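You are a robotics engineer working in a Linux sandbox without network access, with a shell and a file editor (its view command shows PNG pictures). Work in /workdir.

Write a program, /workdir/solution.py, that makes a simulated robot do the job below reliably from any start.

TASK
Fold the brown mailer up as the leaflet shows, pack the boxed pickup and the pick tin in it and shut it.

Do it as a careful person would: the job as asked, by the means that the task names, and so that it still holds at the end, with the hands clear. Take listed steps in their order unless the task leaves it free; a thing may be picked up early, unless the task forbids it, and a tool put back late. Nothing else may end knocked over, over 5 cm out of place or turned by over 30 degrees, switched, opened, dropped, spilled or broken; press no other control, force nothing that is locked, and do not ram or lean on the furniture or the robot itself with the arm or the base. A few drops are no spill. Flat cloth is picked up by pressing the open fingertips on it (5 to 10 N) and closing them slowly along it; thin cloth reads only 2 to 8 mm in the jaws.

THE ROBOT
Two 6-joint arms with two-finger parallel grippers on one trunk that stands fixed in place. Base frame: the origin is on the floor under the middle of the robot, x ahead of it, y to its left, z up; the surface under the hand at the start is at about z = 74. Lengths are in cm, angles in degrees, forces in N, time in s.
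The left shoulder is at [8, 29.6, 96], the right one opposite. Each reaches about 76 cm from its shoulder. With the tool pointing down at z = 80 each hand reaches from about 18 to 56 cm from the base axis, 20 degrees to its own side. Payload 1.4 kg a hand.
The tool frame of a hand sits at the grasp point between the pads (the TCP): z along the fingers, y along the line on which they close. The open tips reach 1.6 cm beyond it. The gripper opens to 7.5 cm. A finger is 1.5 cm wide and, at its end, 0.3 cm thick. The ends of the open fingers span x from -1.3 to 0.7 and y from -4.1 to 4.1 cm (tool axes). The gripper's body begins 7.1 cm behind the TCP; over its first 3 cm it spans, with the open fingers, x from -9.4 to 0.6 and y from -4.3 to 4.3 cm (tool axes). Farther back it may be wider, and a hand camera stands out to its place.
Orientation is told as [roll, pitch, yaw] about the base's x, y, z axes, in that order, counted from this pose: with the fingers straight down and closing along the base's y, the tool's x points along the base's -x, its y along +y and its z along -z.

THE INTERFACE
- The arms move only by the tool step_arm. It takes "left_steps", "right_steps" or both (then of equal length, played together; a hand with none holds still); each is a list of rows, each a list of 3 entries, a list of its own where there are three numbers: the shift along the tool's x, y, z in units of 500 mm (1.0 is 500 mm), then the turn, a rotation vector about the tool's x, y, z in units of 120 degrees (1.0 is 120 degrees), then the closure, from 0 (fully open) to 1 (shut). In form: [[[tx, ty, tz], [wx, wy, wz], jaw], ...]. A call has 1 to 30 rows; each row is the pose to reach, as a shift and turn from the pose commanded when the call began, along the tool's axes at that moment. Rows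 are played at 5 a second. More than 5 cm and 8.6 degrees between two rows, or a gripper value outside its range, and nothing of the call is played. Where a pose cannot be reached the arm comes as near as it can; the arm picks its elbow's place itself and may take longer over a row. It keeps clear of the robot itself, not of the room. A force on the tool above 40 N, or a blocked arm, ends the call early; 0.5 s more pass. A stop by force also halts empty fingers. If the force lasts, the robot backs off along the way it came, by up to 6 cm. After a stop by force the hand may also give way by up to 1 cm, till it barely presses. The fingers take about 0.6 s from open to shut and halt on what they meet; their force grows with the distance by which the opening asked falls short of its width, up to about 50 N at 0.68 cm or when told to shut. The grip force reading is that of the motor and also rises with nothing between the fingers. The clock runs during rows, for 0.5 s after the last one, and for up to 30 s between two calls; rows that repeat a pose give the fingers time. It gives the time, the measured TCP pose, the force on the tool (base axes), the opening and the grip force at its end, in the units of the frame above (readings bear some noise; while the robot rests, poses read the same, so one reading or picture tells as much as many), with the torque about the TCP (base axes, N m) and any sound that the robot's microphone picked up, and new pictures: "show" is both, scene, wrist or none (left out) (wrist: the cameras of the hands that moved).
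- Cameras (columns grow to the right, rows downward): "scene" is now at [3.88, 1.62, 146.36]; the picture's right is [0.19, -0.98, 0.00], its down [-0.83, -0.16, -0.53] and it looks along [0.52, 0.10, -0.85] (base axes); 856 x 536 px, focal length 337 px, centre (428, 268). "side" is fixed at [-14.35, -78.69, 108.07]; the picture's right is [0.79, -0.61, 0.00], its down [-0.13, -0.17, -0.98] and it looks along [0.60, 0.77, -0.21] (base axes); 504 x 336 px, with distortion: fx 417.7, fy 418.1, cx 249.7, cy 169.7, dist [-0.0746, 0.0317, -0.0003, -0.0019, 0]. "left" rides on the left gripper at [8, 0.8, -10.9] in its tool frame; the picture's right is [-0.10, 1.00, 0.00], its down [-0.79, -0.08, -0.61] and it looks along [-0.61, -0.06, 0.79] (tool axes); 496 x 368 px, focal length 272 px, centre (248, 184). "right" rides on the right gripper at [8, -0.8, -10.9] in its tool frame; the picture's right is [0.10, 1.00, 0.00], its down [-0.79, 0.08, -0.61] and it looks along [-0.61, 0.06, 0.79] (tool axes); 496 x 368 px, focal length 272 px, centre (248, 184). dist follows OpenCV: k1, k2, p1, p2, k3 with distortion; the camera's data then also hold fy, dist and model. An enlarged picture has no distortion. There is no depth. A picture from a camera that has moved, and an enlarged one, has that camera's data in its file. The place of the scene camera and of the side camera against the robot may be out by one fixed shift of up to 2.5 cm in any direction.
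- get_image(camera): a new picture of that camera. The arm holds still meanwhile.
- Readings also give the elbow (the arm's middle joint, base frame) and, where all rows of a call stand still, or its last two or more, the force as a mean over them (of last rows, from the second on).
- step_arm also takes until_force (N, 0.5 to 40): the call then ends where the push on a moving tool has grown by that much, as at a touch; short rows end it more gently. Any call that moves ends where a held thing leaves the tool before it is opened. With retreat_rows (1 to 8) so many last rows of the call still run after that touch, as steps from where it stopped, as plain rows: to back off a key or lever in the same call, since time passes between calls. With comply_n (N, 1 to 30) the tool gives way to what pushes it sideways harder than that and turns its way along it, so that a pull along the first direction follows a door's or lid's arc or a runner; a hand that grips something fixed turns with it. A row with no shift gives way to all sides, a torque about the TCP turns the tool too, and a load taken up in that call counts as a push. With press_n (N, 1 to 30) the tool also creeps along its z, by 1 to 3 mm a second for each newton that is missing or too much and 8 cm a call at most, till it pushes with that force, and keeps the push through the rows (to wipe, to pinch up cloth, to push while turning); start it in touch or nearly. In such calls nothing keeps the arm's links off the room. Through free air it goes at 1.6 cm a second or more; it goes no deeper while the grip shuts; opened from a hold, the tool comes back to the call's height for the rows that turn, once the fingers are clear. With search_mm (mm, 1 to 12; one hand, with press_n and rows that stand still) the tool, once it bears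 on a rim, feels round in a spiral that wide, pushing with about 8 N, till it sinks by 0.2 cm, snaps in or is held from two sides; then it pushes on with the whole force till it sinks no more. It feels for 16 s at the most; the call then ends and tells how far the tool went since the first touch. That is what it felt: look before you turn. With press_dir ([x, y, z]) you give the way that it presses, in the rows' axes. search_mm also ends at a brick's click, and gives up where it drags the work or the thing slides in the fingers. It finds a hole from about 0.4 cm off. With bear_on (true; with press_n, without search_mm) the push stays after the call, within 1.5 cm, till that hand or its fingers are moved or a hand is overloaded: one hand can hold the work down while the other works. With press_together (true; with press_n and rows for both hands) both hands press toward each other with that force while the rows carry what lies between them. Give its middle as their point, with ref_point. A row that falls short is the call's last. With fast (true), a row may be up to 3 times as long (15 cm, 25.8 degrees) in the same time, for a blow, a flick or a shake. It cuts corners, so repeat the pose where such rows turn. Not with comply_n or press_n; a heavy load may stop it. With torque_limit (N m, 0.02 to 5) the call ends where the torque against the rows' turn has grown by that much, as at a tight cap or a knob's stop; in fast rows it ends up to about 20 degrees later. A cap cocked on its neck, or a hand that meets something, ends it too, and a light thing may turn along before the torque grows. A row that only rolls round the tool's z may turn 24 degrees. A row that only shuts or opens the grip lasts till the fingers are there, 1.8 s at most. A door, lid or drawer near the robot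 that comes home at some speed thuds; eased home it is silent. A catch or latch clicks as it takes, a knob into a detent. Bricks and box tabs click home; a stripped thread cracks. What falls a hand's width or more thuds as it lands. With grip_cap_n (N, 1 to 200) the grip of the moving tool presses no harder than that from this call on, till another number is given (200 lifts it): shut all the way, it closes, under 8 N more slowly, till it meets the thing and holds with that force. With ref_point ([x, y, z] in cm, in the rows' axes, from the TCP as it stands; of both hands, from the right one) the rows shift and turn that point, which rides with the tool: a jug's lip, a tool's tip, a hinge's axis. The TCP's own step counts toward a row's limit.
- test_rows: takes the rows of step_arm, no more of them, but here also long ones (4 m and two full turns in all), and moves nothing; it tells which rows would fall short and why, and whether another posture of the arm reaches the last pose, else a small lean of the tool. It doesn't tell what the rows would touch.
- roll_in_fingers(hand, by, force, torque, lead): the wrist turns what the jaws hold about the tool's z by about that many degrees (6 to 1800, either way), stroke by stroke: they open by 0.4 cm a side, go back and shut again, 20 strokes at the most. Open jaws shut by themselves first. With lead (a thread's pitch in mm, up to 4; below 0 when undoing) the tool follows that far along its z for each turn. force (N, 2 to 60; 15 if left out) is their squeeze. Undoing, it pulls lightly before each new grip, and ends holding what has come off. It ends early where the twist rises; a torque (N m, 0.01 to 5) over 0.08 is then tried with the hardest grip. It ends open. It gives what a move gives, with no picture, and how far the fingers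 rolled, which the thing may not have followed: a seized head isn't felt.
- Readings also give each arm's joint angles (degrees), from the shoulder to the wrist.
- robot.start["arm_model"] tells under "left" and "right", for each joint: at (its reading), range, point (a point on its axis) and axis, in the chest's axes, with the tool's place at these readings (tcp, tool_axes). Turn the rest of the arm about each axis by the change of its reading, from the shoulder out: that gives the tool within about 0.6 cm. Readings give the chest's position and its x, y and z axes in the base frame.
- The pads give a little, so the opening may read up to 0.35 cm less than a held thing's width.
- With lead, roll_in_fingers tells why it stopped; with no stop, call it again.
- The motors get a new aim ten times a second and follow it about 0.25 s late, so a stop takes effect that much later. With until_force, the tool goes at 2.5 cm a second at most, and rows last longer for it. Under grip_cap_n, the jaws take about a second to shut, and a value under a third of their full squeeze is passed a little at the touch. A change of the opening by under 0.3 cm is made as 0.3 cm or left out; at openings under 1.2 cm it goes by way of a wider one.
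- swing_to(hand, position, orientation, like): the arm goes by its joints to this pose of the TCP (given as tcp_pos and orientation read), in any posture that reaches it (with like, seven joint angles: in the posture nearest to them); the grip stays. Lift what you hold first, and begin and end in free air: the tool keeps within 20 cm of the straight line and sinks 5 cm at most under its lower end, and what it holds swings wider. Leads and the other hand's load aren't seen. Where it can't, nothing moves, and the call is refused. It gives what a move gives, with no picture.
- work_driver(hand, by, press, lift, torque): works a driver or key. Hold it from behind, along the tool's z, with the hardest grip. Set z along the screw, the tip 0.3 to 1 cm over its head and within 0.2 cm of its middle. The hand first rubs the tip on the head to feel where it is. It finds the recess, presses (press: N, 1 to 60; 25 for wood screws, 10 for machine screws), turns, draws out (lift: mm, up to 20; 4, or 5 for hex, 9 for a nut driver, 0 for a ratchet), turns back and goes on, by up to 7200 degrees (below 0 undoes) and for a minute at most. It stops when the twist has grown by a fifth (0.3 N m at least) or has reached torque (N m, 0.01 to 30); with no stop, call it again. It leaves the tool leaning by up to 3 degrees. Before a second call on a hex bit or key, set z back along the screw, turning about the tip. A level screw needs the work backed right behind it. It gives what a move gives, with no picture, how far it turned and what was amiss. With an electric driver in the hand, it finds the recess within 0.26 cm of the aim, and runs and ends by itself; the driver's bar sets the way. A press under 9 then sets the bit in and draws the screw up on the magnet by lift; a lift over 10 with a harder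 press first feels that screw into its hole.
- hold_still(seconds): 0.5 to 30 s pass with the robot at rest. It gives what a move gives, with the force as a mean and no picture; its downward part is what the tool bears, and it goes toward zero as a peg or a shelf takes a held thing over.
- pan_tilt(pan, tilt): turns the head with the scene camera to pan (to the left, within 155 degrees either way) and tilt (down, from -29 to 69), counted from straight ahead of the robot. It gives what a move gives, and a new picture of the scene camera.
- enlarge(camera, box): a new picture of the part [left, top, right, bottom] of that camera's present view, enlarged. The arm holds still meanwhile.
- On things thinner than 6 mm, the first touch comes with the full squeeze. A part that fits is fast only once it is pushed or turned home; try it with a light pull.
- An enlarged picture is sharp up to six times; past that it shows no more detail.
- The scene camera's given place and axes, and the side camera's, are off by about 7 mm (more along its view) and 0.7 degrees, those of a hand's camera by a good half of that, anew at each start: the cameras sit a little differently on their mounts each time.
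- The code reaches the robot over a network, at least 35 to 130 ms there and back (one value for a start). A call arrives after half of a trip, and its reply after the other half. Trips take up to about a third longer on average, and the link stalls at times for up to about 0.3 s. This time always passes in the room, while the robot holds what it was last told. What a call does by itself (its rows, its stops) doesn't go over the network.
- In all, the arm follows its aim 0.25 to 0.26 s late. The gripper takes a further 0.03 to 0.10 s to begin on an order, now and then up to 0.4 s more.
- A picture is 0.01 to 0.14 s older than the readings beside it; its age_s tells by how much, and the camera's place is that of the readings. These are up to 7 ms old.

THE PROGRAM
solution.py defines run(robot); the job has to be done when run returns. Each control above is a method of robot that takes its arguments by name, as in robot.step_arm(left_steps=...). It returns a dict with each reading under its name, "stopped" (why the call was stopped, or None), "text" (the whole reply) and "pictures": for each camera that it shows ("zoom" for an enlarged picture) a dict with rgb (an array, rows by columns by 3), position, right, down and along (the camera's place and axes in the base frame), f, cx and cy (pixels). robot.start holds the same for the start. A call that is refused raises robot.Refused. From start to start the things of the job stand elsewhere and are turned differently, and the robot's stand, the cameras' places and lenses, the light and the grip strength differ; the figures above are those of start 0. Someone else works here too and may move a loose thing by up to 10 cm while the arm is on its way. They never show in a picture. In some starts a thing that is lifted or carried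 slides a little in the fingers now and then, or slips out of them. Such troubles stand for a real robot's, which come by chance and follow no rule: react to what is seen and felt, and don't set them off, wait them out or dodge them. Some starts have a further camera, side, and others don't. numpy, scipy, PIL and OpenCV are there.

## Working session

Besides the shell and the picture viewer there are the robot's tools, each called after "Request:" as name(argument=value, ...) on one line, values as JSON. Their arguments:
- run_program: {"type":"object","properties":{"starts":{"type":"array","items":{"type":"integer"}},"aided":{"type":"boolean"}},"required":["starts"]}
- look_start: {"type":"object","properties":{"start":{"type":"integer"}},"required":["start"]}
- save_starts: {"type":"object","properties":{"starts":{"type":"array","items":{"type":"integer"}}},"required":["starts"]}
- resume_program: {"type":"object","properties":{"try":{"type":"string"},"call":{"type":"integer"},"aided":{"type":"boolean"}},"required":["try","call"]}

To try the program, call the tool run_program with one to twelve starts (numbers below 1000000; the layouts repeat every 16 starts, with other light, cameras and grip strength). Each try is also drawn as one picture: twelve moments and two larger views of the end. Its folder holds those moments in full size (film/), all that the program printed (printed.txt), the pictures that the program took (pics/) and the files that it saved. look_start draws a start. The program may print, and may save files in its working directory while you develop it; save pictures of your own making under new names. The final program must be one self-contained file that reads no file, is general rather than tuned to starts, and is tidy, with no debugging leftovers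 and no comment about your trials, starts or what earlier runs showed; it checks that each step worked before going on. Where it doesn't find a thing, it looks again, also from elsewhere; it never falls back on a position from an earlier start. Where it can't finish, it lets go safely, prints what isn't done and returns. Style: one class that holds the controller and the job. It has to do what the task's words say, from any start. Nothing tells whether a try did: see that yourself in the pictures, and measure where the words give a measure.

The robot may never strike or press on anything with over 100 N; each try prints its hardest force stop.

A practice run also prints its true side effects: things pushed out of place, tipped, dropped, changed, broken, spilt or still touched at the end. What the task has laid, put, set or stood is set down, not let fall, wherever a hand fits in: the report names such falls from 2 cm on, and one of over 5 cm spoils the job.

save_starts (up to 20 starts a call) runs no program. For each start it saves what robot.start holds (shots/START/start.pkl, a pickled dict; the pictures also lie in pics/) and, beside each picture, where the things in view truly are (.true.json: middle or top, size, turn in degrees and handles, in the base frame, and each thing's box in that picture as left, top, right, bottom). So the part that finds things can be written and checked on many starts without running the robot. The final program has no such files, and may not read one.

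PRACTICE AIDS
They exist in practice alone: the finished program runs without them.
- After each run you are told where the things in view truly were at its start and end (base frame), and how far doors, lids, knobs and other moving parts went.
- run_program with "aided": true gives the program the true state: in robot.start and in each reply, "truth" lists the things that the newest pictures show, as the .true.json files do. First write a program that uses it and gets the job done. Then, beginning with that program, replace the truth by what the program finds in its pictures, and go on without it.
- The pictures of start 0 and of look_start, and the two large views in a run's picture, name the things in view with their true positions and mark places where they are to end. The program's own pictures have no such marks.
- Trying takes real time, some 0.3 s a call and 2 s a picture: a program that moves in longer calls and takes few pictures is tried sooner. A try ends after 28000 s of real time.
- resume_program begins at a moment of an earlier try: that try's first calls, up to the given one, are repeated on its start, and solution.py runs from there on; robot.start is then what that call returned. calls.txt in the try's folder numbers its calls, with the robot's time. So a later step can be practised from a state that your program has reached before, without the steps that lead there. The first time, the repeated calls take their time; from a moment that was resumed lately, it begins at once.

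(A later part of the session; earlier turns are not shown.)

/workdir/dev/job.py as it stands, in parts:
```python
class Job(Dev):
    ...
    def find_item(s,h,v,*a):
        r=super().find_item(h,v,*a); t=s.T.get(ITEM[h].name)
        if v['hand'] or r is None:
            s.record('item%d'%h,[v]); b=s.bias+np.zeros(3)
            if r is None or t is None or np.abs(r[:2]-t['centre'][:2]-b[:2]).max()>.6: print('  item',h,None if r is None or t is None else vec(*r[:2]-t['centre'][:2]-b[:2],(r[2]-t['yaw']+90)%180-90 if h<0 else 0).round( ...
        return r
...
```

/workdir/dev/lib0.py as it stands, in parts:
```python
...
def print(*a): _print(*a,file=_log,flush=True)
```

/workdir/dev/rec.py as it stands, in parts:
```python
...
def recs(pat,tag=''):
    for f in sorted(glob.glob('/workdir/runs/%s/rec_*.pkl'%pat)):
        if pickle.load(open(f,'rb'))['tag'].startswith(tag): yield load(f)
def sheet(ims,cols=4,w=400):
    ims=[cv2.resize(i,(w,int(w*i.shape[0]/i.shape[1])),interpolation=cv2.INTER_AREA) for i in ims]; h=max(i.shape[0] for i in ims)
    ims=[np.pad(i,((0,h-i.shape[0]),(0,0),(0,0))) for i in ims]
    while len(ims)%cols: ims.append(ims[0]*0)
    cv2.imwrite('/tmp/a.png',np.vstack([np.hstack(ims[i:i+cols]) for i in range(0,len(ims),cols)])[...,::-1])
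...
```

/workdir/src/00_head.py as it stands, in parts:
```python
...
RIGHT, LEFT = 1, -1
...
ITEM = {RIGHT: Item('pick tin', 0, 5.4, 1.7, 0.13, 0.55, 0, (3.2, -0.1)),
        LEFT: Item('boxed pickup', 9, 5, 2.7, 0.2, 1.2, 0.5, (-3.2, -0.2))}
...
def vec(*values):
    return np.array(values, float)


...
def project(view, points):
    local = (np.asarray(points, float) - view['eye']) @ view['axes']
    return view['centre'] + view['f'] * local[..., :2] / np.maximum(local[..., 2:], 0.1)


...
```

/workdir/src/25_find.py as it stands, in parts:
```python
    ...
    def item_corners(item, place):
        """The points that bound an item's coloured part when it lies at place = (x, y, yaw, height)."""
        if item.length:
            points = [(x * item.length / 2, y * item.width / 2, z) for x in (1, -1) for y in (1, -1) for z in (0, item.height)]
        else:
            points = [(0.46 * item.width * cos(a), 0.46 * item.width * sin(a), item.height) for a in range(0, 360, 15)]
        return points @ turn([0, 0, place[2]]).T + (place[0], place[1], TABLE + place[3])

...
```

Request:
run_program(starts=[18,29,30,31,20,22], aided=true)

```text
start 18: the program ran to its end; ended at 957 s after 506 calls; force stops 0; side effects: none; picture: runs/112_start18/film.png
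truly, at the start (base frame, cm): brown mailer middle [35.8, 3.0, 74.1], turned -119.0 degrees; boxed pickup middle [44.9, 36.7, 75.3], turned -80.0 degrees; brown mailer inside top [36.1, 2.8, 74.3], turned -119.0 degrees; pick tin middle [34.5, -25.9, 74.8], turned -159.0 degrees; brown mailer right outer wall middle [29.5, -8.2, 74.1], turned to -0.0 degrees (shut 90.0, open 0.0); brown mailer right wall top middle [27.6, -11.5, 74.1], turned to 0.0 degrees (shut 90.0, open 0.0); brown mailer right back ear middle [37.9, -11.5, 74.1], turned to 0.0 degrees (shut 90.0, open 0.0); brown mailer right inner wall middle [25.8, -14.7, 74.1], turned to 0.0 degrees (shut 90.0, open 0.0); brown mailer right front ear middle [22.3, -2.6, 74.1], turned to -0.0 degrees (shut 90.0, open 0.0); brown mailer back wall middle [43.7, -1.5, 74.1], turned to -0.0 degrees (shut 90.0, open 0.0); brown mailer right lid wing middle [46.2, -15.3, 74.1], turned to 0.0 degrees (shut 90.0, open 0.0); brown mailer front wall middle [27.9, 7.4, 74.1], turned to 0.0 degrees (shut 90.0, open 0.0); brown mailer lid middle [51.5, -5.9, 74.1], turned to -0.0 degrees (shut 90.0, open 0.0); brown mailer left back ear middle [49.2, 8.6, 74.1], turned to 0.0 degrees (shut 90.0, open 0.0); brown mailer left outer wall middle [42.1, 14.1, 74.1], turned to -0.0 degrees (shut 90.0, open 0.0); brown mailer left front ear middle [33.6, 17.4, 74.1], turned to -0.0 degrees (shut 90.0, open 0.0)
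truly, at the end (base frame, cm): brown mailer middle [38.7, -1.0, 74.1], turned -88.0 degrees; boxed pickup middle [38.7, 2.5, 75.6], turned 3.0 degrees; brown mailer inside top [39.1, -1.0, 74.3], turned -88.0 degrees; pick tin middle [38.7, -4.3, 75.1], turned 114.0 degrees; brown mailer right wall top middle [39.1, -10.0, 81.1], turned to 87.6 degrees (shut 90.0, open 0.0); brown mailer left wall top middle [38.4, 8.0, 81.1], turned to 90.3 degrees (shut 90.0, open 0.0); brown mailer right front ear middle [35.9, -10.1, 77.5], turned to 89.5 degrees (shut 90.0, open 0.0); brown mailer right outer wall middle [39.1, -10.3, 77.6], turned to 89.6 degrees (shut 90.0, open 0.0); brown mailer left outer wall middle [38.4, 8.4, 77.6], turned to 89.6 degrees (shut 90.0, open 0.0); brown mailer right inner wall middle [39.1, -9.6, 77.7], turned to 91.8 degrees (shut 90.0, open 0.0); brown mailer right lid wing middle [39.2, -9.1, 78.3], turned to 90.8 degrees (shut 90.0, open 0.0); brown mailer left front ear middle [35.2, 7.9, 77.5], turned to 89.5 degrees (shut 90.0, open 0.0); brown mailer left inner wall middle [38.4, 7.7, 77.7], turned to 89.1 degrees (shut 90.0, open 0.0); brown mailer right back ear middle [42.2, -9.9, 77.4], turned to 89.5 degrees (shut 90.0, open 0.0); brown mailer left back ear middle [41.5, 8.1, 77.4], turned to 89.5 degrees (shut 90.0, open 0.0); brown mailer left lid wing middle [38.6, 6.7, 78.4], turned to 102.8 degrees (shut 90.0, open 0.0)
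truly, parts that move: brown mailer right outer wall turns from 90 (shut) to 0 (open) degrees: -0 at the start, -0 to 90.3 on the way, 89.6 at the end; brown mailer right wall top turns from 90 (shut) to 0 (open) degrees: 0 at the start, 0 to 99.4 on the way, 87.6 at the end; brown mailer right back ear turns from 90 (shut) to 0 (open) degrees: 0 at the start, -54 to 155.8 on the way, 89.5 at the end; brown mailer right inner wall turns from 90 (shut) to 0 (open) degrees: 0 at the start, 0 to 109.3 on the way, 91.8 at the end; brown mailer right front ear turns from 90 (shut) to 0 (open) degrees: -0 at the start, -69.4 to 154.7 on the way, 89.5 at the end; brown mailer back wall turns from 90 (shut) to 0 (open) degrees: -0 at the start, -0.1 to 154.9 on the way, 91 at the end; brown mailer right lid wing turns from 90 (shut) to 0 (open) degrees: 0 at the start, -22.6 to 152.7 on the way, 90.8 at the end; brown mailer front wall turns from 90 (shut) to 0 (open) degrees: 0 at the start, 0 to 158.4 on the way, 89.4 at the end

start 29: the program ran to its end; ended at 926 s after 490 calls; force stops 0; side effects: none; picture: runs/112_start29/film.png
truly, at the start (base frame, cm): brown mailer middle [35.2, -3.3, 74.1], turned -79.0 degrees; boxed pickup middle [46.8, 24.4, 75.3], turned -12.0 degrees; brown mailer inside top [35.6, -3.2, 74.3], turned -79.0 degrees; pick tin middle [36.5, -35.6, 74.8], turned 139.0 degrees; brown mailer left front ear middle [24.3, 6.4, 74.1], turned to -0.0 degrees (shut 90.0, open 0.0); brown mailer left outer wall middle [32.9, 9.3, 74.1], turned to -0.0 degrees (shut 90.0, open 0.0); brown mailer left wall top middle [32.2, 13.0, 74.1], turned to 0.0 degrees (shut 90.0, open 0.0); brown mailer front wall middle [26.3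, -5.0, 74.1], turned to 0.0 degrees (shut 90.0, open 0.0); brown mailer left inner wall middle [31.5, 16.6, 74.1], turned to 0.0 degrees (shut 90.0, open 0.0); brown mailer left back ear middle [41.9, 9.6, 74.1], turned to 0.0 degrees (shut 90.0, open 0.0); brown mailer back wall middle [44.2, -1.6, 74.1], turned to -0.0 degrees (shut 90.0, open 0.0); brown mailer right front ear middle [28.5, -16.3, 74.1], turned to -0.0 degrees (shut 90.0, open 0.0); brown mailer right outer wall middle [37.6, -15.9, 74.1], turned to -0.0 degrees (shut 90.0, open 0.0); brown mailer left lid wing middle [51.0, 10.6, 74.1], turned to 0.0 degrees (shut 90.0, open 0.0); brown mailer right back ear middle [46.1, -13.0, 74.1], turned to 0.0 degrees (shut 90.0, open 0.0); brown mailer lid middle [53.0, 0.0, 74.1], turned to -0.0 degrees (shut 90.0, open 0.0)
truly, at the end (base frame, cm): brown mailer middle [37.8, 0.7, 74.1], turned -87.0 degrees; boxed pickup middle [37.5, 4.1, 75.6], turned 3.0 degrees; brown mailer inside top [38.2, 0.7, 74.3], turned -87.0 degrees; pick tin middle [38.3, -2.7, 75.1], turned 151.0 degrees; brown mailer right wall top middle [38.3, -8.3, 81.1], turned to 86.0 degrees (shut 90.0, open 0.0); brown mailer left wall top middle [37.3, 9.7, 81.1], turned to 85.0 degrees (shut 90.0, open 0.0); brown mailer right front ear middle [35.1, -8.5, 77.5], turned to 89.5 degrees (shut 90.0, open 0.0); brown mailer right outer wall middle [38.3, -8.7, 77.6], turned to 89.6 degrees (shut 90.0, open 0.0); brown mailer left outer wall middle [37.3, 10.0, 77.6], turned to 89.6 degrees (shut 90.0, open 0.0); brown mailer right inner wall middle [38.3, -8.0, 77.7], turned to 93.4 degrees (shut 90.0, open 0.0); brown mailer left front ear middle [34.2, 9.5, 77.5], turned to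 89.5 degrees (shut 90.0, open 0.0); brown mailer left inner wall middle [37.4, 9.3, 77.7], turned to 94.4 degrees (shut 90.0, open 0.0); brown mailer right lid wing middle [38.4, -7.2, 78.3], turned to 97.6 degrees (shut 90.0, open 0.0); brown mailer left back ear middle [40.4, 9.8, 77.4], turned to 89.5 degrees (shut 90.0, open 0.0); brown mailer right back ear middle [41.3, -8.2, 77.4], turned to 89.5 degrees (shut 90.0, open 0.0); brown mailer left lid wing middle [37.6, 8.3, 78.3], turned to 102.7 degrees (shut 90.0, open 0.0)
truly, parts that move: brown mailer left front ear turns from 90 (shut) to 0 (open) degrees: -0 at the start, -59.9 to 160.1 on the way, 89.5 at the end; brown mailer left outer wall turns from 90 (shut) to 0 (open) degrees: -0 at the start, -0.7 to 90.4 on the way, 89.6 at the end; brown mailer left wall top turns from 90 (shut) to 0 (open) degrees: 0 at the start, -0.4 to 98.3 on the way, 85 at the end; brown mailer front wall turns from 90 (shut) to 0 (open) degrees: 0 at the start, 0 to 155.4 on the way, 89.4 at the end; brown mailer left inner wall turns from 90 (shut) to 0 (open) degrees: 0 at the start, 0 to 110.5 on the way, 94.4 at the end; brown mailer left back ear turns from 90 (shut) to 0 (open) degrees: 0 at the start, -69.8 to 153.3 on the way, 89.5 at the end; brown mailer back wall turns from 90 (shut) to 0 (open) degrees: -0 at the start, -0.1 to 159.7 on the way, 91 at the end; brown mailer right front ear turns from 90 (shut) to 0 (open) degrees: -0 at the start, -59.9 to 155.2 on the way, 89.5 at the end

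start 30: the program ran to its end; ended at 960 s after 491 calls; force stops 0; side effects: none; picture: runs/112_start30/film.png
truly, at the start (base frame, cm): brown mailer middle [41.6, 1.7, 74.1], turned -106.0 degrees; boxed pickup middle [41.5, 41.3, 75.3], turned 51.0 degrees; brown mailer inside top [42.0, 1.6, 74.3], turned -106.0 degrees; pick tin middle [48.2, -34.8, 74.8], turned 138.0 degrees; brown mailer right front ear middle [29.8, -6.9, 74.1], turned to -0.0 degrees (shut 90.0, open 0.0); brown mailer right wall top middle [37.0, -14.2, 74.1], turned to 0.0 degrees (shut 90.0, open 0.0); brown mailer right outer wall middle [38.1, -10.6, 74.1], turned to -0.0 degrees (shut 90.0, open 0.0); brown mailer right inner wall middle [36.0, -17.8, 74.1], turned to 0.0 degrees (shut 90.0, open 0.0); brown mailer left front ear middle [36.2, 15.2, 74.1], turned to -0.0 degrees (shut 90.0, open 0.0); brown mailer front wall middle [32.9, 4.2, 74.1], turned to 0.0 degrees (shut 90.0, open 0.0); brown mailer right back ear middle [47.0, -11.9, 74.1], turned to 0.0 degrees (shut 90.0, open 0.0); brown mailer left outer wall middle [45.2, 14.0, 74.1], turned to -0.0 degrees (shut 90.0, open 0.0); brown mailer left wall top middle [46.2, 17.6, 74.1], turned to 0.0 degrees (shut 90.0, open 0.0); brown mailer left inner wall middle [47.2, 21.2, 74.1], turned to 0.0 degrees (shut 90.0, open 0.0); brown mailer back wall middle [50.4, -0.8, 74.1], turned to -0.0 degrees (shut 90.0, open 0.0); brown mailer right lid wing middle [55.9, -13.7, 74.1], turned to 0.0 degrees (shut 90.0, open 0.0)
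truly, at the end (base frame, cm): brown mailer middle [38.6, -0.8, 74.1], turned -87.0 degrees; boxed pickup middle [38.4, 2.6, 75.6], turned 4.0 degrees; brown mailer inside top [39.0, -0.7, 74.3], turned -87.0 degrees; pick tin middle [38.5, -4.3, 75.1], turned 145.0 degrees; brown mailer left wall top middle [38.1, 8.2, 81.1], turned to 87.4 degrees (shut 90.0, open 0.0); brown mailer right wall top middle [39.2, -9.8, 81.1], turned to 80.7 degrees (shut 90.0, open 0.0); brown mailer right front ear middle [36.0, -9.9, 77.5], turned to 89.5 degrees (shut 90.0, open 0.0); brown mailer right outer wall middle [39.2, -10.1, 77.6], turned to 89.7 degrees (shut 90.0, open 0.0); brown mailer left outer wall middle [38.0, 8.6, 77.6], turned to 89.6 degrees (shut 90.0, open 0.0); brown mailer left front ear middle [34.9, 8.0, 77.5], turned to 89.5 degrees (shut 90.0, open 0.0); brown mailer right inner wall middle [39.1, -9.4, 77.8], turned to 98.6 degrees (shut 90.0, open 0.0); brown mailer left inner wall middle [38.1, 7.9, 77.7], turned to 92.0 degrees (shut 90.0, open 0.0); brown mailer left back ear middle [41.1, 8.4, 77.4], turned to 89.5 degrees (shut 90.0, open 0.0); brown mailer right lid wing middle [39.2, -8.6, 78.3], turned to 96.7 degrees (shut 90.0, open 0.0); brown mailer left lid wing middle [38.3, 6.9, 78.3], turned to 102.8 degrees (shut 90.0, open 0.0); brown mailer right back ear middle [42.2, -9.6, 77.4], turned to 89.5 degrees (shut 90.0, open 0.0)
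truly, parts that move: brown mailer right front ear turns from 90 (shut) to 0 (open) degrees: -0 at the start, -68.4 to 154.3 on the way, 89.5 at the end; brown mailer right wall top turns from 90 (shut) to 0 (open) degrees: 0 at the start, -0.3 to 98.3 on the way, 80.7 at the end; brown mailer right outer wall turns from 90 (shut) to 0 (open) degrees: -0 at the start, -0 to 90.3 on the way, 89.7 at the end; brown mailer right inner wall turns from 90 (shut) to 0 (open) degrees: 0 at the start, -0.1 to 109.4 on the way, 98.6 at the end; brown mailer left front ear turns from 90 (shut) to 0 (open) degrees: -0 at the start, -68.4 to 158.7 on the way, 89.5 at the end; brown mailer front wall turns from 90 (shut) to 0 (open) degrees: 0 at the start, 0 to 158.1 on the way, 89.3 at the end; brown mailer right back ear turns from 90 (shut) to 0 (open) degrees: 0 at the start, -55.7 to 161.3 on the way, 89.5 at the end; brown mailer left outer wall turns from 90 (shut) to 0 (open) degrees: -0 at the start, -0.7 to 90.3 on the way, 89.6 at the end

start 31: the program ran to its end; ended at 1118 s after 602 calls; force stops 0; side effects: none; picture: runs/112_start31/film.png
truly, at the start (base frame, cm): brown mailer middle [36.2, -11.0, 74.1], turned 11.0 degrees; boxed pickup middle [54.3, 31.9, 75.3], turned -128.0 degrees; brown mailer inside top [36.2, -10.6, 74.3], turned 11.0 degrees; pick tin middle [38.4, -35.0, 74.8], turned 35.0 degrees; brown mailer front wall middle [37.9, -19.9, 74.1], turned to 0.0 degrees (shut 90.0, open 0.0); brown mailer left front ear middle [26.6, -21.9, 74.1], turned to -0.0 degrees (shut 90.0, open 0.0); brown mailer right front ear middle [49.2, -17.6, 74.1], turned to -0.0 degrees (shut 90.0, open 0.0); brown mailer left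 outer wall middle [23.7, -13.4, 74.1], turned to -0.0 degrees (shut 90.0, open 0.0); brown mailer left wall top middle [20.0, -14.1, 74.1], turned to -0.0 degrees (shut 90.0, open 0.0); brown mailer right outer wall middle [48.8, -8.6, 74.1], turned to -0.0 degrees (shut 90.0, open 0.0); brown mailer left inner wall middle [16.3, -14.8, 74.1], turned to -0.0 degrees (shut 90.0, open 0.0); brown mailer back wall middle [34.5, -2.0, 74.1], turned to -0.0 degrees (shut 90.0, open 0.0); brown mailer right wall top middle [52.5, -7.8, 74.1], turned to 0.0 degrees (shut 90.0, open 0.0); brown mailer left back ear middle [23.3, -4.3, 74.1], turned to 0.0 degrees (shut 90.0, open 0.0); brown mailer right inner wall middle [56.2, -7.2, 74.1], turned to 0.0 degrees (shut 90.0, open 0.0); brown mailer right back ear middle [45.9, 0.0, 74.1], turned to 0.0 degrees (shut 90.0, open 0.0)
truly, at the end (base frame, cm): brown mailer middle [39.8, -0.4, 74.1], turned -90.0 degrees; boxed pickup middle [40.1, 3.1, 75.6], turned -179.0 degrees; brown mailer inside top [40.2, -0.4, 74.3], turned -90.0 degrees; pick tin middle [39.6, -3.6, 75.1], turned 43.0 degrees; brown mailer right wall top middle [39.8, -9.5, 81.1], turned to 89.5 degrees (shut 90.0, open 0.0); brown mailer left wall top middle [39.7, 8.6, 81.1], turned to 83.1 degrees (shut 90.0, open 0.0); brown mailer right outer wall middle [39.8, -9.8, 77.6], turned to 89.6 degrees (shut 90.0, open 0.0); brown mailer right front ear middle [36.6, -9.5, 77.5], turned to 89.5 degrees (shut 90.0, open 0.0); brown mailer left outer wall middle [39.7, 8.9, 77.6], turned to 89.6 degrees (shut 90.0, open 0.0); brown mailer left front ear middle [36.6, 8.6, 77.5], turned to 89.5 degrees (shut 90.0, open 0.0); brown mailer right inner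 wall middle [39.8, -9.1, 77.7], turned to 89.9 degrees (shut 90.0, open 0.0); brown mailer left inner wall middle [39.7, 8.2, 77.7], turned to 96.2 degrees (shut 90.0, open 0.0); brown mailer left lid wing middle [39.9, 7.5, 78.3], turned to 96.5 degrees (shut 90.0, open 0.0); brown mailer right lid wing middle [39.9, -8.2, 78.3], turned to 100.1 degrees (shut 90.0, open 0.0); brown mailer right back ear middle [42.9, -9.4, 77.4], turned to 89.5 degrees (shut 90.0, open 0.0); brown mailer left back ear middle [42.8, 8.6, 77.4], turned to 89.5 degrees (shut 90.0, open 0.0)
truly, parts that move: brown mailer front wall turns from 90 (shut) to 0 (open) degrees: 0 at the start, 0 to 156 on the way, 89.3 at the end; brown mailer left front ear turns from 90 (shut) to 0 (open) degrees: -0 at the start, -61.7 to 156.4 on the way, 89.5 at the end; brown mailer right front ear turns from 90 (shut) to 0 (open) degrees: -0 at the start, -61.7 to 160.2 on the way, 89.5 at the end; brown mailer left outer wall turns from 90 (shut) to 0 (open) degrees: -0 at the start, -0.1 to 90.4 on the way, 89.6 at the end; brown mailer left wall top turns from 90 (shut) to 0 (open) degrees: -0 at the start, -0 to 99.2 on the way, 83.1 at the end; brown mailer right outer wall turns from 90 (shut) to 0 (open) degrees: -0 at the start, -0.6 to 90.4 on the way, 89.6 at the end; brown mailer left inner wall turns from 90 (shut) to 0 (open) degrees: -0 at the start, -0 to 104.5 on the way, 96.2 at the end; brown mailer back wall turns from 90 (shut) to 0 (open) degrees: -0 at the start, -0.3 to 154.9 on the way, 91.1 at the end

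start 20: the program ran to its end; ended at 1007 s after 557 calls; force stops 0; side effects: none; picture: runs/112_start20/film.png
truly, at the start (base frame, cm): brown mailer middle [35.8, -19.8, 74.1], turned 153.0 degrees; boxed pickup middle [36.8, 29.0, 75.3], turned 112.0 degrees; brown mailer inside top [35.7, -20.1, 74.3], turned 153.0 degrees; pick tin middle [49.5, -46.8, 74.8], turned -29.0 degrees; brown mailer right front ear middle [29.6, -6.6, 74.1], turned to -0.0 degrees (shut 90.0, open 0.0); brown mailer back wall middle [31.8, -27.9, 74.1], turned to -0.0 degrees (shut 90.0, open 0.0); brown mailer lid middle [27.7, -35.9, 74.1], turned to -0.0 degrees (shut 90.0, open 0.0); brown mailer left back ear middle [42.1, -32.9, 74.1], turned to 0.0 degrees (shut 90.0, open 0.0); brown mailer left lid wing middle [37.4, -40.7, 74.1], turned to 0.0 degrees (shut 90.0, open 0.0); brown mailer right wall top middle [21.0, -12.3, 74.1], turned to -0.0 degrees (shut 90.0, open 0.0); brown mailer right inner wall middle [17.7, -10.6, 74.1], turned to -0.0 degrees (shut 90.0, open 0.0); brown mailer right outer wall middle [24.4, -14.0, 74.1], turned to -0.0 degrees (shut 90.0, open 0.0); brown mailer front wall middle [39.9, -11.7, 74.1], turned to 0.0 degrees (shut 90.0, open 0.0); brown mailer tuck flap middle [23.9, -43.5, 74.1], turned to -0.0 degrees (shut 90.0, open 0.0); brown mailer right lid wing middle [18.1, -31.0, 74.1], turned to 0.0 degrees (shut 90.0, open 0.0); brown mailer right back ear middle [21.5, -22.6, 74.1], turned to -0.0 degrees (shut 90.0, open 0.0)
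truly, at the end (base frame, cm): brown mailer middle [39.0, -1.5, 74.1], turned -91.0 degrees; boxed pickup middle [38.9, 1.9, 75.6], turned 179.0 degrees; brown mailer inside top [39.4, -1.5, 74.3], turned -91.0 degrees; pick tin middle [38.8, -5.0, 75.1], turned -2.0 degrees; brown mailer left wall top middle [39.1, 7.5, 81.1], turned to 87.7 degrees (shut 90.0, open 0.0); brown mailer right wall top middle [38.8, -10.6, 81.1], turned to 89.3 degrees (shut 90.0, open 0.0); brown mailer left outer wall middle [39.1, 7.8, 77.6], turned to 89.6 degrees (shut 90.0, open 0.0); brown mailer right outer wall middle [38.8, -10.9, 77.6], turned to 89.6 degrees (shut 90.0, open 0.0); brown mailer left front ear middle [35.9, 7.5, 77.5], turned to 89.5 degrees (shut 90.0, open 0.0); brown mailer right front ear middle [35.7, -10.5, 77.5], turned to 89.5 degrees (shut 90.0, open 0.0); brown mailer left inner wall middle [39.1, 7.1, 77.7], turned to 91.7 degrees (shut 90.0, open 0.0); brown mailer right inner wall middle [38.8, -10.2, 77.7], turned to 90.1 degrees (shut 90.0, open 0.0); brown mailer right lid wing middle [39.0, -9.5, 78.3], turned to 95.3 degrees (shut 90.0, open 0.0); brown mailer left lid wing middle [39.2, 6.2, 78.3], turned to 101.4 degrees (shut 90.0, open 0.0); brown mailer right back ear middle [41.9, -10.6, 77.4], turned to 89.5 degrees (shut 90.0, open 0.0); brown mailer left back ear middle [42.1, 7.4, 77.4], turned to 89.5 degrees (shut 90.0, open 0.0)
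truly, parts that move: brown mailer right front ear turns from 90 (shut) to 0 (open) degrees: -0 at the start, -69.9 to 157.2 on the way, 89.5 at the end; brown mailer back wall turns from 90 (shut) to 0 (open) degrees: -0 at the start, -0.1 to 154.4 on the way, 91.1 at the end; brown mailer lid turns from 90 (shut) to 0 (open) degrees: -0 at the start, -3.7 to 91.3 on the way, 91.3 at the end; brown mailer left back ear turns from 90 (shut) to 0 (open) degrees: 0 at the start, -52.1 to 151 on the way, 89.5 at the end; brown mailer left lid wing turns from 90 (shut) to 0 (open) degrees: 0 at the start, -0.5 to 169.9 on the way, 101.4 at the end; brown mailer right wall top turns from 90 (shut) to 0 (open) degrees: -0 at the start, -0 to 99.4 on the way, 89.3 at the end; brown mailer right inner wall turns from 90 (shut) to 0 (open) degrees: -0 at the start, -0 to 107 on the way, 90.1 at the end; brown mailer right outer wall turns from 90 (shut) to 0 (open) degrees: -0 at the start, -0 to 90.4 on the way, 89.6 at the end

start 22: the program ran to its end; ended at 139 s after 99 calls; force stops 1, the hardest at 40 N; side effects: none; picture: runs/112_start22/film.png
truly, at the start (base frame, cm): brown mailer middle [34.3, -7.1, 74.1], turned -124.0 degrees; boxed pickup middle [59.0, 22.6, 75.3], turned -107.0 degrees; brown mailer inside top [34.6, -7.3, 74.3], turned -124.0 degrees; pick tin middle [31.5, -38.5, 74.8], turned -53.0 degrees; brown mailer right lid wing middle [43.1, -26.2, 74.1], turned to 0.0 degrees (shut 90.0, open 0.0); brown mailer right back ear middle [35.2, -21.7, 74.1], turned to 0.0 degrees (shut 90.0, open 0.0); brown mailer right wall top middle [25.0, -20.8, 74.1], turned to 0.0 degrees (shut 90.0, open 0.0); brown mailer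 right outer wall middle [27.1, -17.7, 74.1], turned to -0.0 degrees (shut 90.0, open 0.0); brown mailer right inner wall middle [22.9, -23.9, 74.1], turned to 0.0 degrees (shut 90.0, open 0.0); brown mailer lid middle [49.2, -17.3, 74.1], turned to -0.0 degrees (shut 90.0, open 0.0); brown mailer back wall middle [41.8, -12.3, 74.1], turned to -0.0 degrees (shut 90.0, open 0.0); brown mailer tuck flap middle [56.3, -22.1, 74.1], turned to -0.0 degrees (shut 90.0, open 0.0); brown mailer right front ear middle [20.4, -11.6, 74.1], turned to -0.0 degrees (shut 90.0, open 0.0); brown mailer left lid wing middle [55.3, -8.4, 74.1], turned to 0.0 degrees (shut 90.0, open 0.0); brown mailer left back ear middle [48.2, -2.6, 74.1], turned to 0.0 degrees (shut 90.0, open 0.0); brown mailer front wall middle [26.8, -2.0, 74.1], turned to 0.0 degrees (shut 90.0, open 0.0)
truly, at the end (base frame, cm): brown mailer middle [34.3, -7.1, 74.1], turned -124.0 degrees; boxed pickup middle [65.3, 23.8, 75.3], turned -101.0 degrees; brown mailer inside top [34.6, -7.3, 74.3], turned -124.0 degrees; pick tin middle [43.2, -42.0, 74.8], turned -14.0 degrees; brown mailer right lid wing middle [43.1, -26.2, 74.1], turned to 0.0 degrees (shut 90.0, open 0.0); brown mailer right inner wall middle [22.9, -23.9, 74.1], turned to 0.0 degrees (shut 90.0, open 0.0); brown mailer right back ear middle [35.2, -21.7, 74.1], turned to 0.0 degrees (shut 90.0, open 0.0); brown mailer right wall top middle [25.0, -20.8, 74.1], turned to 0.0 degrees (shut 90.0, open 0.0); brown mailer right outer wall middle [27.1, -17.7, 74.1], turned to -0.0 degrees (shut 90.0, open 0.0); brown mailer lid middle [49.2, -17.3, 74.1], turned to -0.0 degrees (shut 90.0, open 0.0); brown mailer tuck flap middle [56.3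, -22.1, 74.1], turned to -0.0 degrees (shut 90.0, open 0.0)
truly, parts that move: brown mailer right lid wing turns from 90 (shut) to 0 (open) degrees: 0 at the start, 0 to 0 on the way, 0 at the end; brown mailer right back ear turns from 90 (shut) to 0 (open) degrees: 0 at the start, 0 to 0 on the way, 0 at the end; brown mailer right wall top turns from 90 (shut) to 0 (open) degrees: 0 at the start, 0 to 0 on the way, 0 at the end; brown mailer right outer wall turns from 90 (shut) to 0 (open) degrees: -0 at the start, -0 to -0 on the way, -0 at the end; brown mailer right inner wall turns from 90 (shut) to 0 (open) degrees: 0 at the start, 0 to 0 on the way, 0 at the end; brown mailer lid turns from 90 (shut) to 0 (open) degrees: -0 at the start, -0 to -0 on the way, -0 at the end; brown mailer back wall turns from 90 (shut) to 0 (open) degrees: -0 at the start, -0 to -0 on the way, -0 at the end; brown mailer tuck flap turns from 90 (shut) to 0 (open) degrees: -0 at the start, -0 to -0 on the way, -0 at the end
```

```bash
cd /workdir; cat > dev/b <<'E'
#!/bin/bash
# brief logs: only unusual lines
cd /workdir; for x in $(ls -d runs/* | sort -t/ -k2 -n | tail -${1:-1}); do echo "== $x"; python3 - $x <<'P'
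import sys,re
seen={}
for l in open(sys.argv[1]+'/log.txt'):
    l=l.rstrip(); w=l.split()[0] if l.split() else ''
    if w in('miss','edge') or 'click, click' in l: continue
    if w=='pried' and int(l.split('/')[-1])>=8: continue
    seen[w]=seen.get(w,0)+1
    normal=re.match(r'(slide_|raise_|crease_|straighten|splay|fold_ears|fold_side|pack|fold_wing)',w)
    if normal and seen[w]<=(9 if w.startswith('slide') else 2 if w.startswith('raise_front') else 1) and 'TILT' not in l and 'err' not in l: continue
    print(l[:200])
P
cat $x/printed.txt; done
E
chmod +x dev/b; dev/b 6
```

```text
== runs/112_start18
plan 1 1:32.5,0 2:39.5,0
  upset the grip missed w 0.07 7.5
fold_tuckR 464 (39.0 -0.9 -88)    tuck=76
shut_lidR 506 (38.7 -1.0 -88)    lid=91 tuck=90
END 506 [[38.7, -4.3, 75.1], [38.7, 2.5, 75.6]]
== runs/112_start20
plan 1 1:32.5,0 2:39.5,0
  SHORT 384 press_tabs:1144 right hand o(row 1: the arm would meet the other arm; short by 0.5 cm and 1.0 degrees)
  SHORT 385 press_tabs:1144 right hand o(row 1: the arm would meet the other arm; short by 0.6 cm and 3.0 degrees)
  SHORT 386 press_tabs:1144 right hand o(row 1: the arm would meet the other arm; short by 0.4 cm and 1.0 degrees)
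  SHORT 387 press_tabs:1144 right hand o(row 1: the arm would meet the other arm; short by 0.7 cm and 3.0 degrees)
  SHORT 388 press_tabs:1144 right hand o(row 1: the arm would meet the other arm; short by 0.6 cm and 2.0 degrees)
  item 1 [0.6 0.1 0. ]
fold_tuckR 515 (39.1 -1.5 -91)    tuck=75
shut_lidR 557 (39.0 -1.5 -91)    lid=89 tuck=90
END 557 [[38.8, -5.0, 75.1], [38.9, 1.9, 75.6]]
== runs/112_start22
plan 1 1:32.5,0 2:39.5,0
  item 1 [-0.6  0.5  0. ]
  item -1 [-2.6  0.8 -0.9]
  item -1 [-1.7  0.5 -0.5]
  upset the grip missed w 7.49 2.76
  item -1 [-2.5  0.9 -0.8]
  item -1 [-2.9  0.8 -0.8]
  STOP 69 pick_up:1380 stopped in row 5 (left hand): the force on the tool passed its limit a
  upset stopped in row 5 (left hand): the force on the tool passed its limit at 40 N (the readings are from after the stop); the commanded pose is now the measured one w 7.49 7.5
  item -1 [-2.7  0.8 -0.7]
  item -1 None
  item -1 [ 2.1 -0.8 -0.7]
  item -1 [-0.7  0.2 -0.7]
  item -1 [ 2.1 -0.8 -0.7]
  upset the grip missed w 7.49 0.0
NOT DONE the boxed pickup is in the way
== runs/112_start29
plan 1 1:32.5,0 2:39.5,0
  under 118 F9 [13.9 18.8  0.2]
  upset the grip missed w 7.51 0.0
packL 426 (37.9 1.1 -86)
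fold_tuckR 448 (38.1 0.8 -87)    tuck=75
shut_lidR 490 (37.8 0.7 -87)    lid=92 tuck=90
END 490 [[38.3, -2.7, 75.1], [37.5, 4.1, 75.6]]
== runs/112_start30
plan 1 1:32.5,0 2:39.5,0
fold_tuckR 449 (38.8 -0.7 -87)    tuck=76
shut_lidR 491 (38.6 -0.8 -87)    lid=92 tuck=86
END 491 [[38.5, -4.3, 75.1], [38.4, 2.6, 75.6]]
== runs/112_start31
plan -1 1:32.5,-6 2:39.5,0
  pried Lw 7/7
raise_backL 220 (31.2 -8.3 -93)    front=19 back=79 lid=5 Rw=0/-4! Lw=23
fold_tuckR 546 (39.3 -1.0 -89)    tuck=73
shut_lidR 602 (39.8 -0.4 -90)    lid=92 tuck=90
END 602 [[39.6, -3.6, 75.1], [40.1, 3.1, 75.6]]
```

```bash
cd /workdir; cat > /tmp/s2.py <<'E'
exec(open('/workdir/dev/rec.py').read())
ims=[]
for d,r in recs('112_start22','item-1'):
    v=r['views'][0]; p=d.find_item(LEFT,v); t=r['T']['boxed pickup']; im=v['rgb'].copy(); b=r['bias']+np.zeros(3)
    tp=vec(t['centre'][0]+b[0],t['centre'][1]+b[1],t['yaw'],0)
    for q,c in ((p,(255,0,0)),(tp,(0,255,0))):
        if q is not None:
            for u in project(v,d.item_corners(ITEM[LEFT],q)): cv2.circle(im,u.astype(int).tolist(),2,c,-1)
    print(r['file'][-6:],p,tp,v['eye'],v['read'] and v['read'][0]); ims.append(im)
sheet(ims[:9],3,420)
E
python3 /tmp/s2.py
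```

```text
04.pkl [56.5 23.  72.1 -2.3] [  59.1   22.2 -107.     0. ] [51.2  4.7 88.5] [56.8 17.7 84.1]
05.pkl [57.4 22.7 72.5 -1.7] [  59.1   22.2 -107.     0. ] [50.   6.1 87.6] [55.1 19.  82.4]
07.pkl [60.  24.6 75.2 -2.4] [  62.5   23.8 -104.     0. ] [54.7  6.  87.9] [60.4 19.1 83.9]
08.pkl [59.6 24.6 75.2 -2.9] [  62.5   23.8 -104.     0. ] [53.3  7.5 86.8] [58.3 20.6 82. ]
10.pkl [60.  24.7 75.3 -2.5] [  62.7   23.9 -104.     0. ] [54.4  5.8 87.8] [60.1 18.9 83.6]
11.pkl None [  62.7   23.9 -104.     0. ] [53.1  7.4 86.5] [58.  20.5 81.7]
12.pkl [64.8 23.  75.3  0.8] [  62.7   23.9 -104.     0. ] [57.3  6.2 88.9] [60.2 19.8 83.1]
13.pkl [62.  24.1 75.3 -1.3] [  62.7   23.9 -104.     0. ] [55.2  4.5 85.2] [62.  17.5 83.2]
14.pkl [64.8 23.1 75.3  1.2] [  62.7   23.9 -104.     0. ] [54.5  6.9 87.2] [60.2 19.8 83. ]
```

View /tmp/a.png

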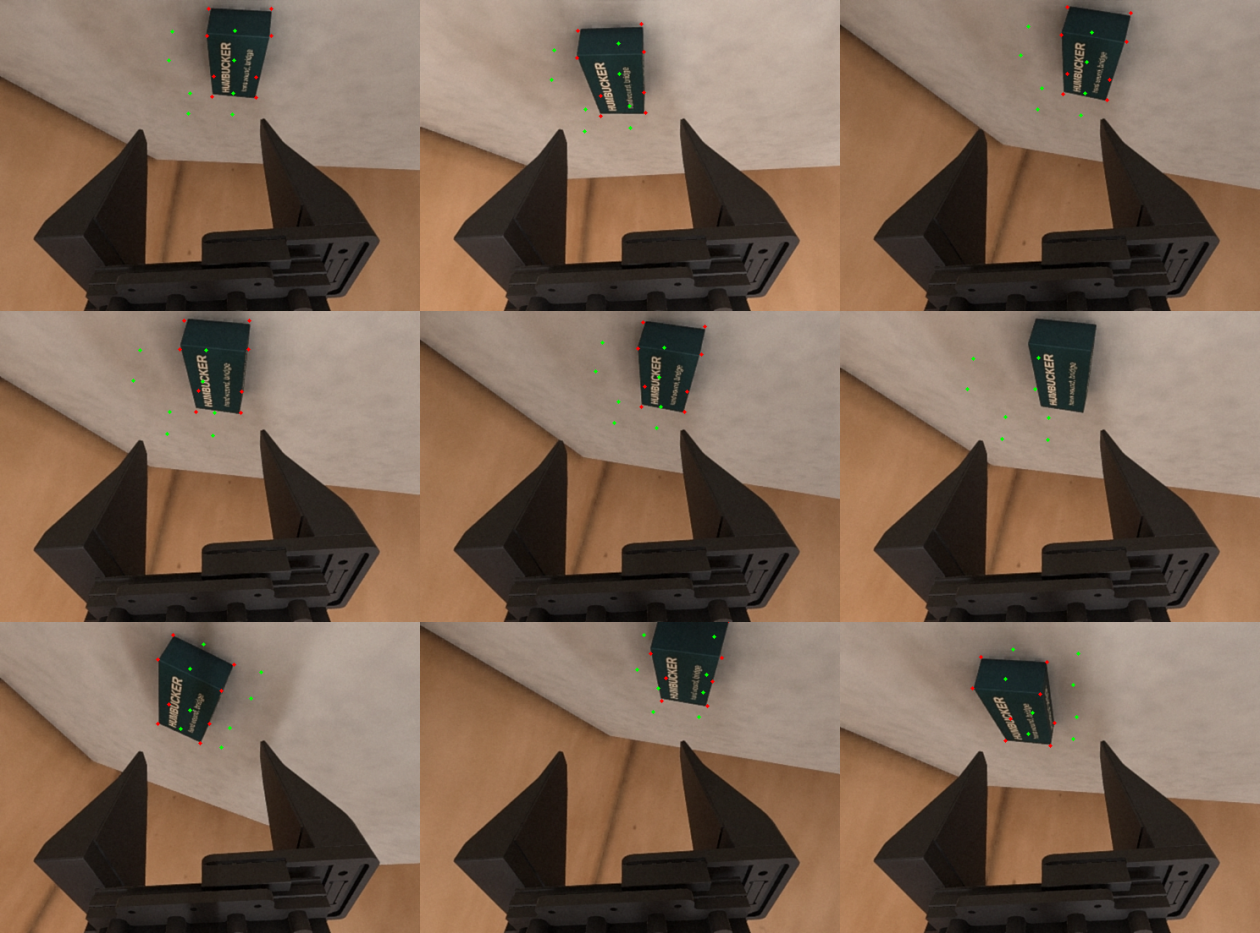

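```bash
cd /workdir; wc -l src/*; cat src/50_pack.py
```

```text
  375 src/00_head.py
  119 src/10_motion.py
  170 src/20_fit.py
   97 src/25_find.py
   99 src/27_look.py
  140 src/30_setup.py
  336 src/40_fold.py
  108 src/50_pack.py
   94 src/60_close.py
   66 src/70_job.py
   11 src/90_run.py
 1615 total

    # ------------------------------------------------------------------ packing

    def locate(self, hand):
        """Where a hand's item lies: by the scene camera, or else by the cameras of the hands."""
        self.stand_back()
        place = self.find_item(hand, self.scene_view())
        for spot in ((30, 40), (45, 35), (30, 15), (42, 5)):
            if place is None:
                self.go(hand, Way(vec(spot[0], -spot[1] * hand, TABLE + 26), SQUARE @ grip(hand, 90, 20, 0), OPEN, 4.5))
                place = self.find_item(hand, self.wrist_view(hand))
        if place is None:
            raise Unfinished(f'the {ITEM[hand].name} was not found')
        return place

    def on_item(self, hand, place):
        """The waypoint at which the open fingers stand round an item."""
        item = ITEM[hand]
        middle = vec(*place[:2], TABLE + place[3] + item.grip_height)
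        radial = atan2(*(middle - shoulder(hand))[1::-1])
        headings = place[2] + vec(0, 180) if item.length else radial + vec(0, 40, -40, 80, -80)
        options = [tool(fin, back) for back in (33, 20, 45) for fin in sorted(headings, key=lambda fin: abs(wrap(fin - radial)))]
        axes = easiest(hand, [middle, middle + 8 * UP], options)
        return Way(middle + item.nearer * unit(axes[:, 0] * (1, 1, 0)), axes, OPEN, 1.5)

    def look_closely(self, hand, place):
        """An item's place as seen from just above it; from other sides too, if glare hides it."""
        way = self.on_item(hand, place)
        for swing, distance in ((0, 8), (25, 9), (-25, 9), (0, 15)):
            axes = turn(swing * UP) @ way.axes
            self.go(hand, Way(way.point + UP - distance * axes[:, 2], axes, OPEN, 4.5))
            seen = self.find_item(hand, self.wrist_view(hand))
            if seen is not None:
                return seen
        raise Upset('the item is gone')

    def pick_up(self, hand, place):
        """Take an item, with a look from just above it; returns the waypoint of the grip."""
        for _ in range(4):
            place, before = self.look_closely(hand, place), place
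            if np.linalg.norm(place[:2] - before[:2]) < 2.5:
                break
        way = self.on_item(hand, place)
        self.go(hand, way._replace(point=way.point + UP - 4 * way.axes[:, 2], speed=3), way)
        self.go(hand, *[way._replace(gap=0)] * 3, grip_cap_n=15)
        if abs(self.width(hand) - ITEM[hand].width + 0.1) > 0.5:
            raise Upset('the grip missed')
        self.carrying = True
        return way._replace(gap=0)

    def set_down(self, hand, way):
        self.go(hand, way._replace(point=way.point + 1.7 * UP, speed=1.5), way._replace(speed=0.5))
        self.carrying = False
        way = way._replace(gap=self.width(hand) + 0.8)
        self.go(hand, way, way, way, way._replace(point=way.point + 3.5 * UP, speed=1.5))

    def leeway(self, hand):
        """For each cell of the map, how far an item there keeps from the sliding card and the working hands."""
        (origin, frame), yaw, card = self.frame(), self.state[PLACE][2], np.vstack(OUTLINE)
        middles = origin + frame @ MIDDLE, vec(*self.place_for(FOR_LID, self.lead)[:2], 0) + SQUARE @ MIDDLE
        zones = [np.vstack([middle + (card - MIDDLE) @ turn(UP * (yaw + twist)).T
                            for middle in middles for twist in np.linspace(0, wrap(-90 - yaw), 9)])]
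        zones += [laid_out([*site.low, *card[:, :2]], worker, self.place_for(site, worker)) for *_, worker, site in self.stages()]
        return distance_to(filled(map(cells_of, zones))) - np.hypot(ITEM[hand].length, ITEM[hand].width) / 2 - 3

    def spot_aside(self, hand):
        """The best place for an item to wait, well on the table and in its hand's reach."""
        reach = np.linalg.norm((MAP - shoulder(hand))[..., :2], axis=2)
        safe = (self.support > 6) & (self.clearing > 9) & (reach < 55) & (MAP[..., 0] > 30)
        costs = np.linalg.norm(MAP[..., :2] - (42, -40 * hand), axis=2) + 10 * np.maximum(3 - self.leeway(hand), 0)
        return MAP[safe][costs[safe].argmin()] if safe.any() else None

    def out_of_the_way(self, hand):
        spot, leeway = self.spot_aside(hand), self.leeway(hand)
        return spot is None or value_at(leeway, self.locate(hand)) > min(0, value_at(leeway, spot) - 3)

    def clear_table(self):
        for hand in NAME:
            self.achieve(f'the {ITEM[hand].name} is in the way', lambda: self.out_of_the_way(hand), self.set_aside, hand)

    def set_aside(self, hand):
        spot = self.spot_aside(hand)
        held = self.pick_up(hand, self.locate(hand))
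        aside = held._replace(point=spot + ITEM[hand].grip_height * UP, axes=tool(-20 * hand, atan2(-held.axes[2, 0], -held.axes[2, 2])))
        self.go(hand, held._replace(point=held.point + CARRY * UP), aside._replace(point=aside.point + CARRY * UP, speed=2))
        self.set_down(hand, aside)

    def packed(self, hand):
        origin, frame = self.frame()
        inside = [origin + frame @ (x, y, ITEM[hand].height) for x in (-7.5, 7.5) for y in (-4.5, 4.5)]
        for camera in (None, -hand):
            view = self.wrist_view(camera) if camera else self.mailer_view()
            window = filled([project(view, inside)], view['rgb'].shape[:2])
            if window.any() and self.colours(view)[hand][window].mean() > 0.025:
                return True
        return False

    def pack(self, hand):
        """Carry an item low to the mailer's side, lift it in there, clear of the lid, and set it down."""
        item = ITEM[hand]
        held = self.pick_up(hand, self.locate(hand))
        axes, (x, y), height = grip(hand, 90, atan2(-held.axes[2, 0], -held.axes[2, 2]), 0), item.berth, item.grip_height + CARD
        self.go(hand, held._replace(point=held.point + CARRY * UP), self.at((20 * hand, -2, height + CARRY), axes, 0, 2),
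                self.at((20 * hand, -2, height + 8.7), axes))
        self.glance()
        self.go(hand, self.at((x, -2, height + 8.7), axes), self.at((x, y, height + 8.2), axes))
        self.set_down(hand, self.at((x, y, height), axes))
        self.go(hand, self.at((x, y - 2, 12), axes, self.gap[hand], 2))
```

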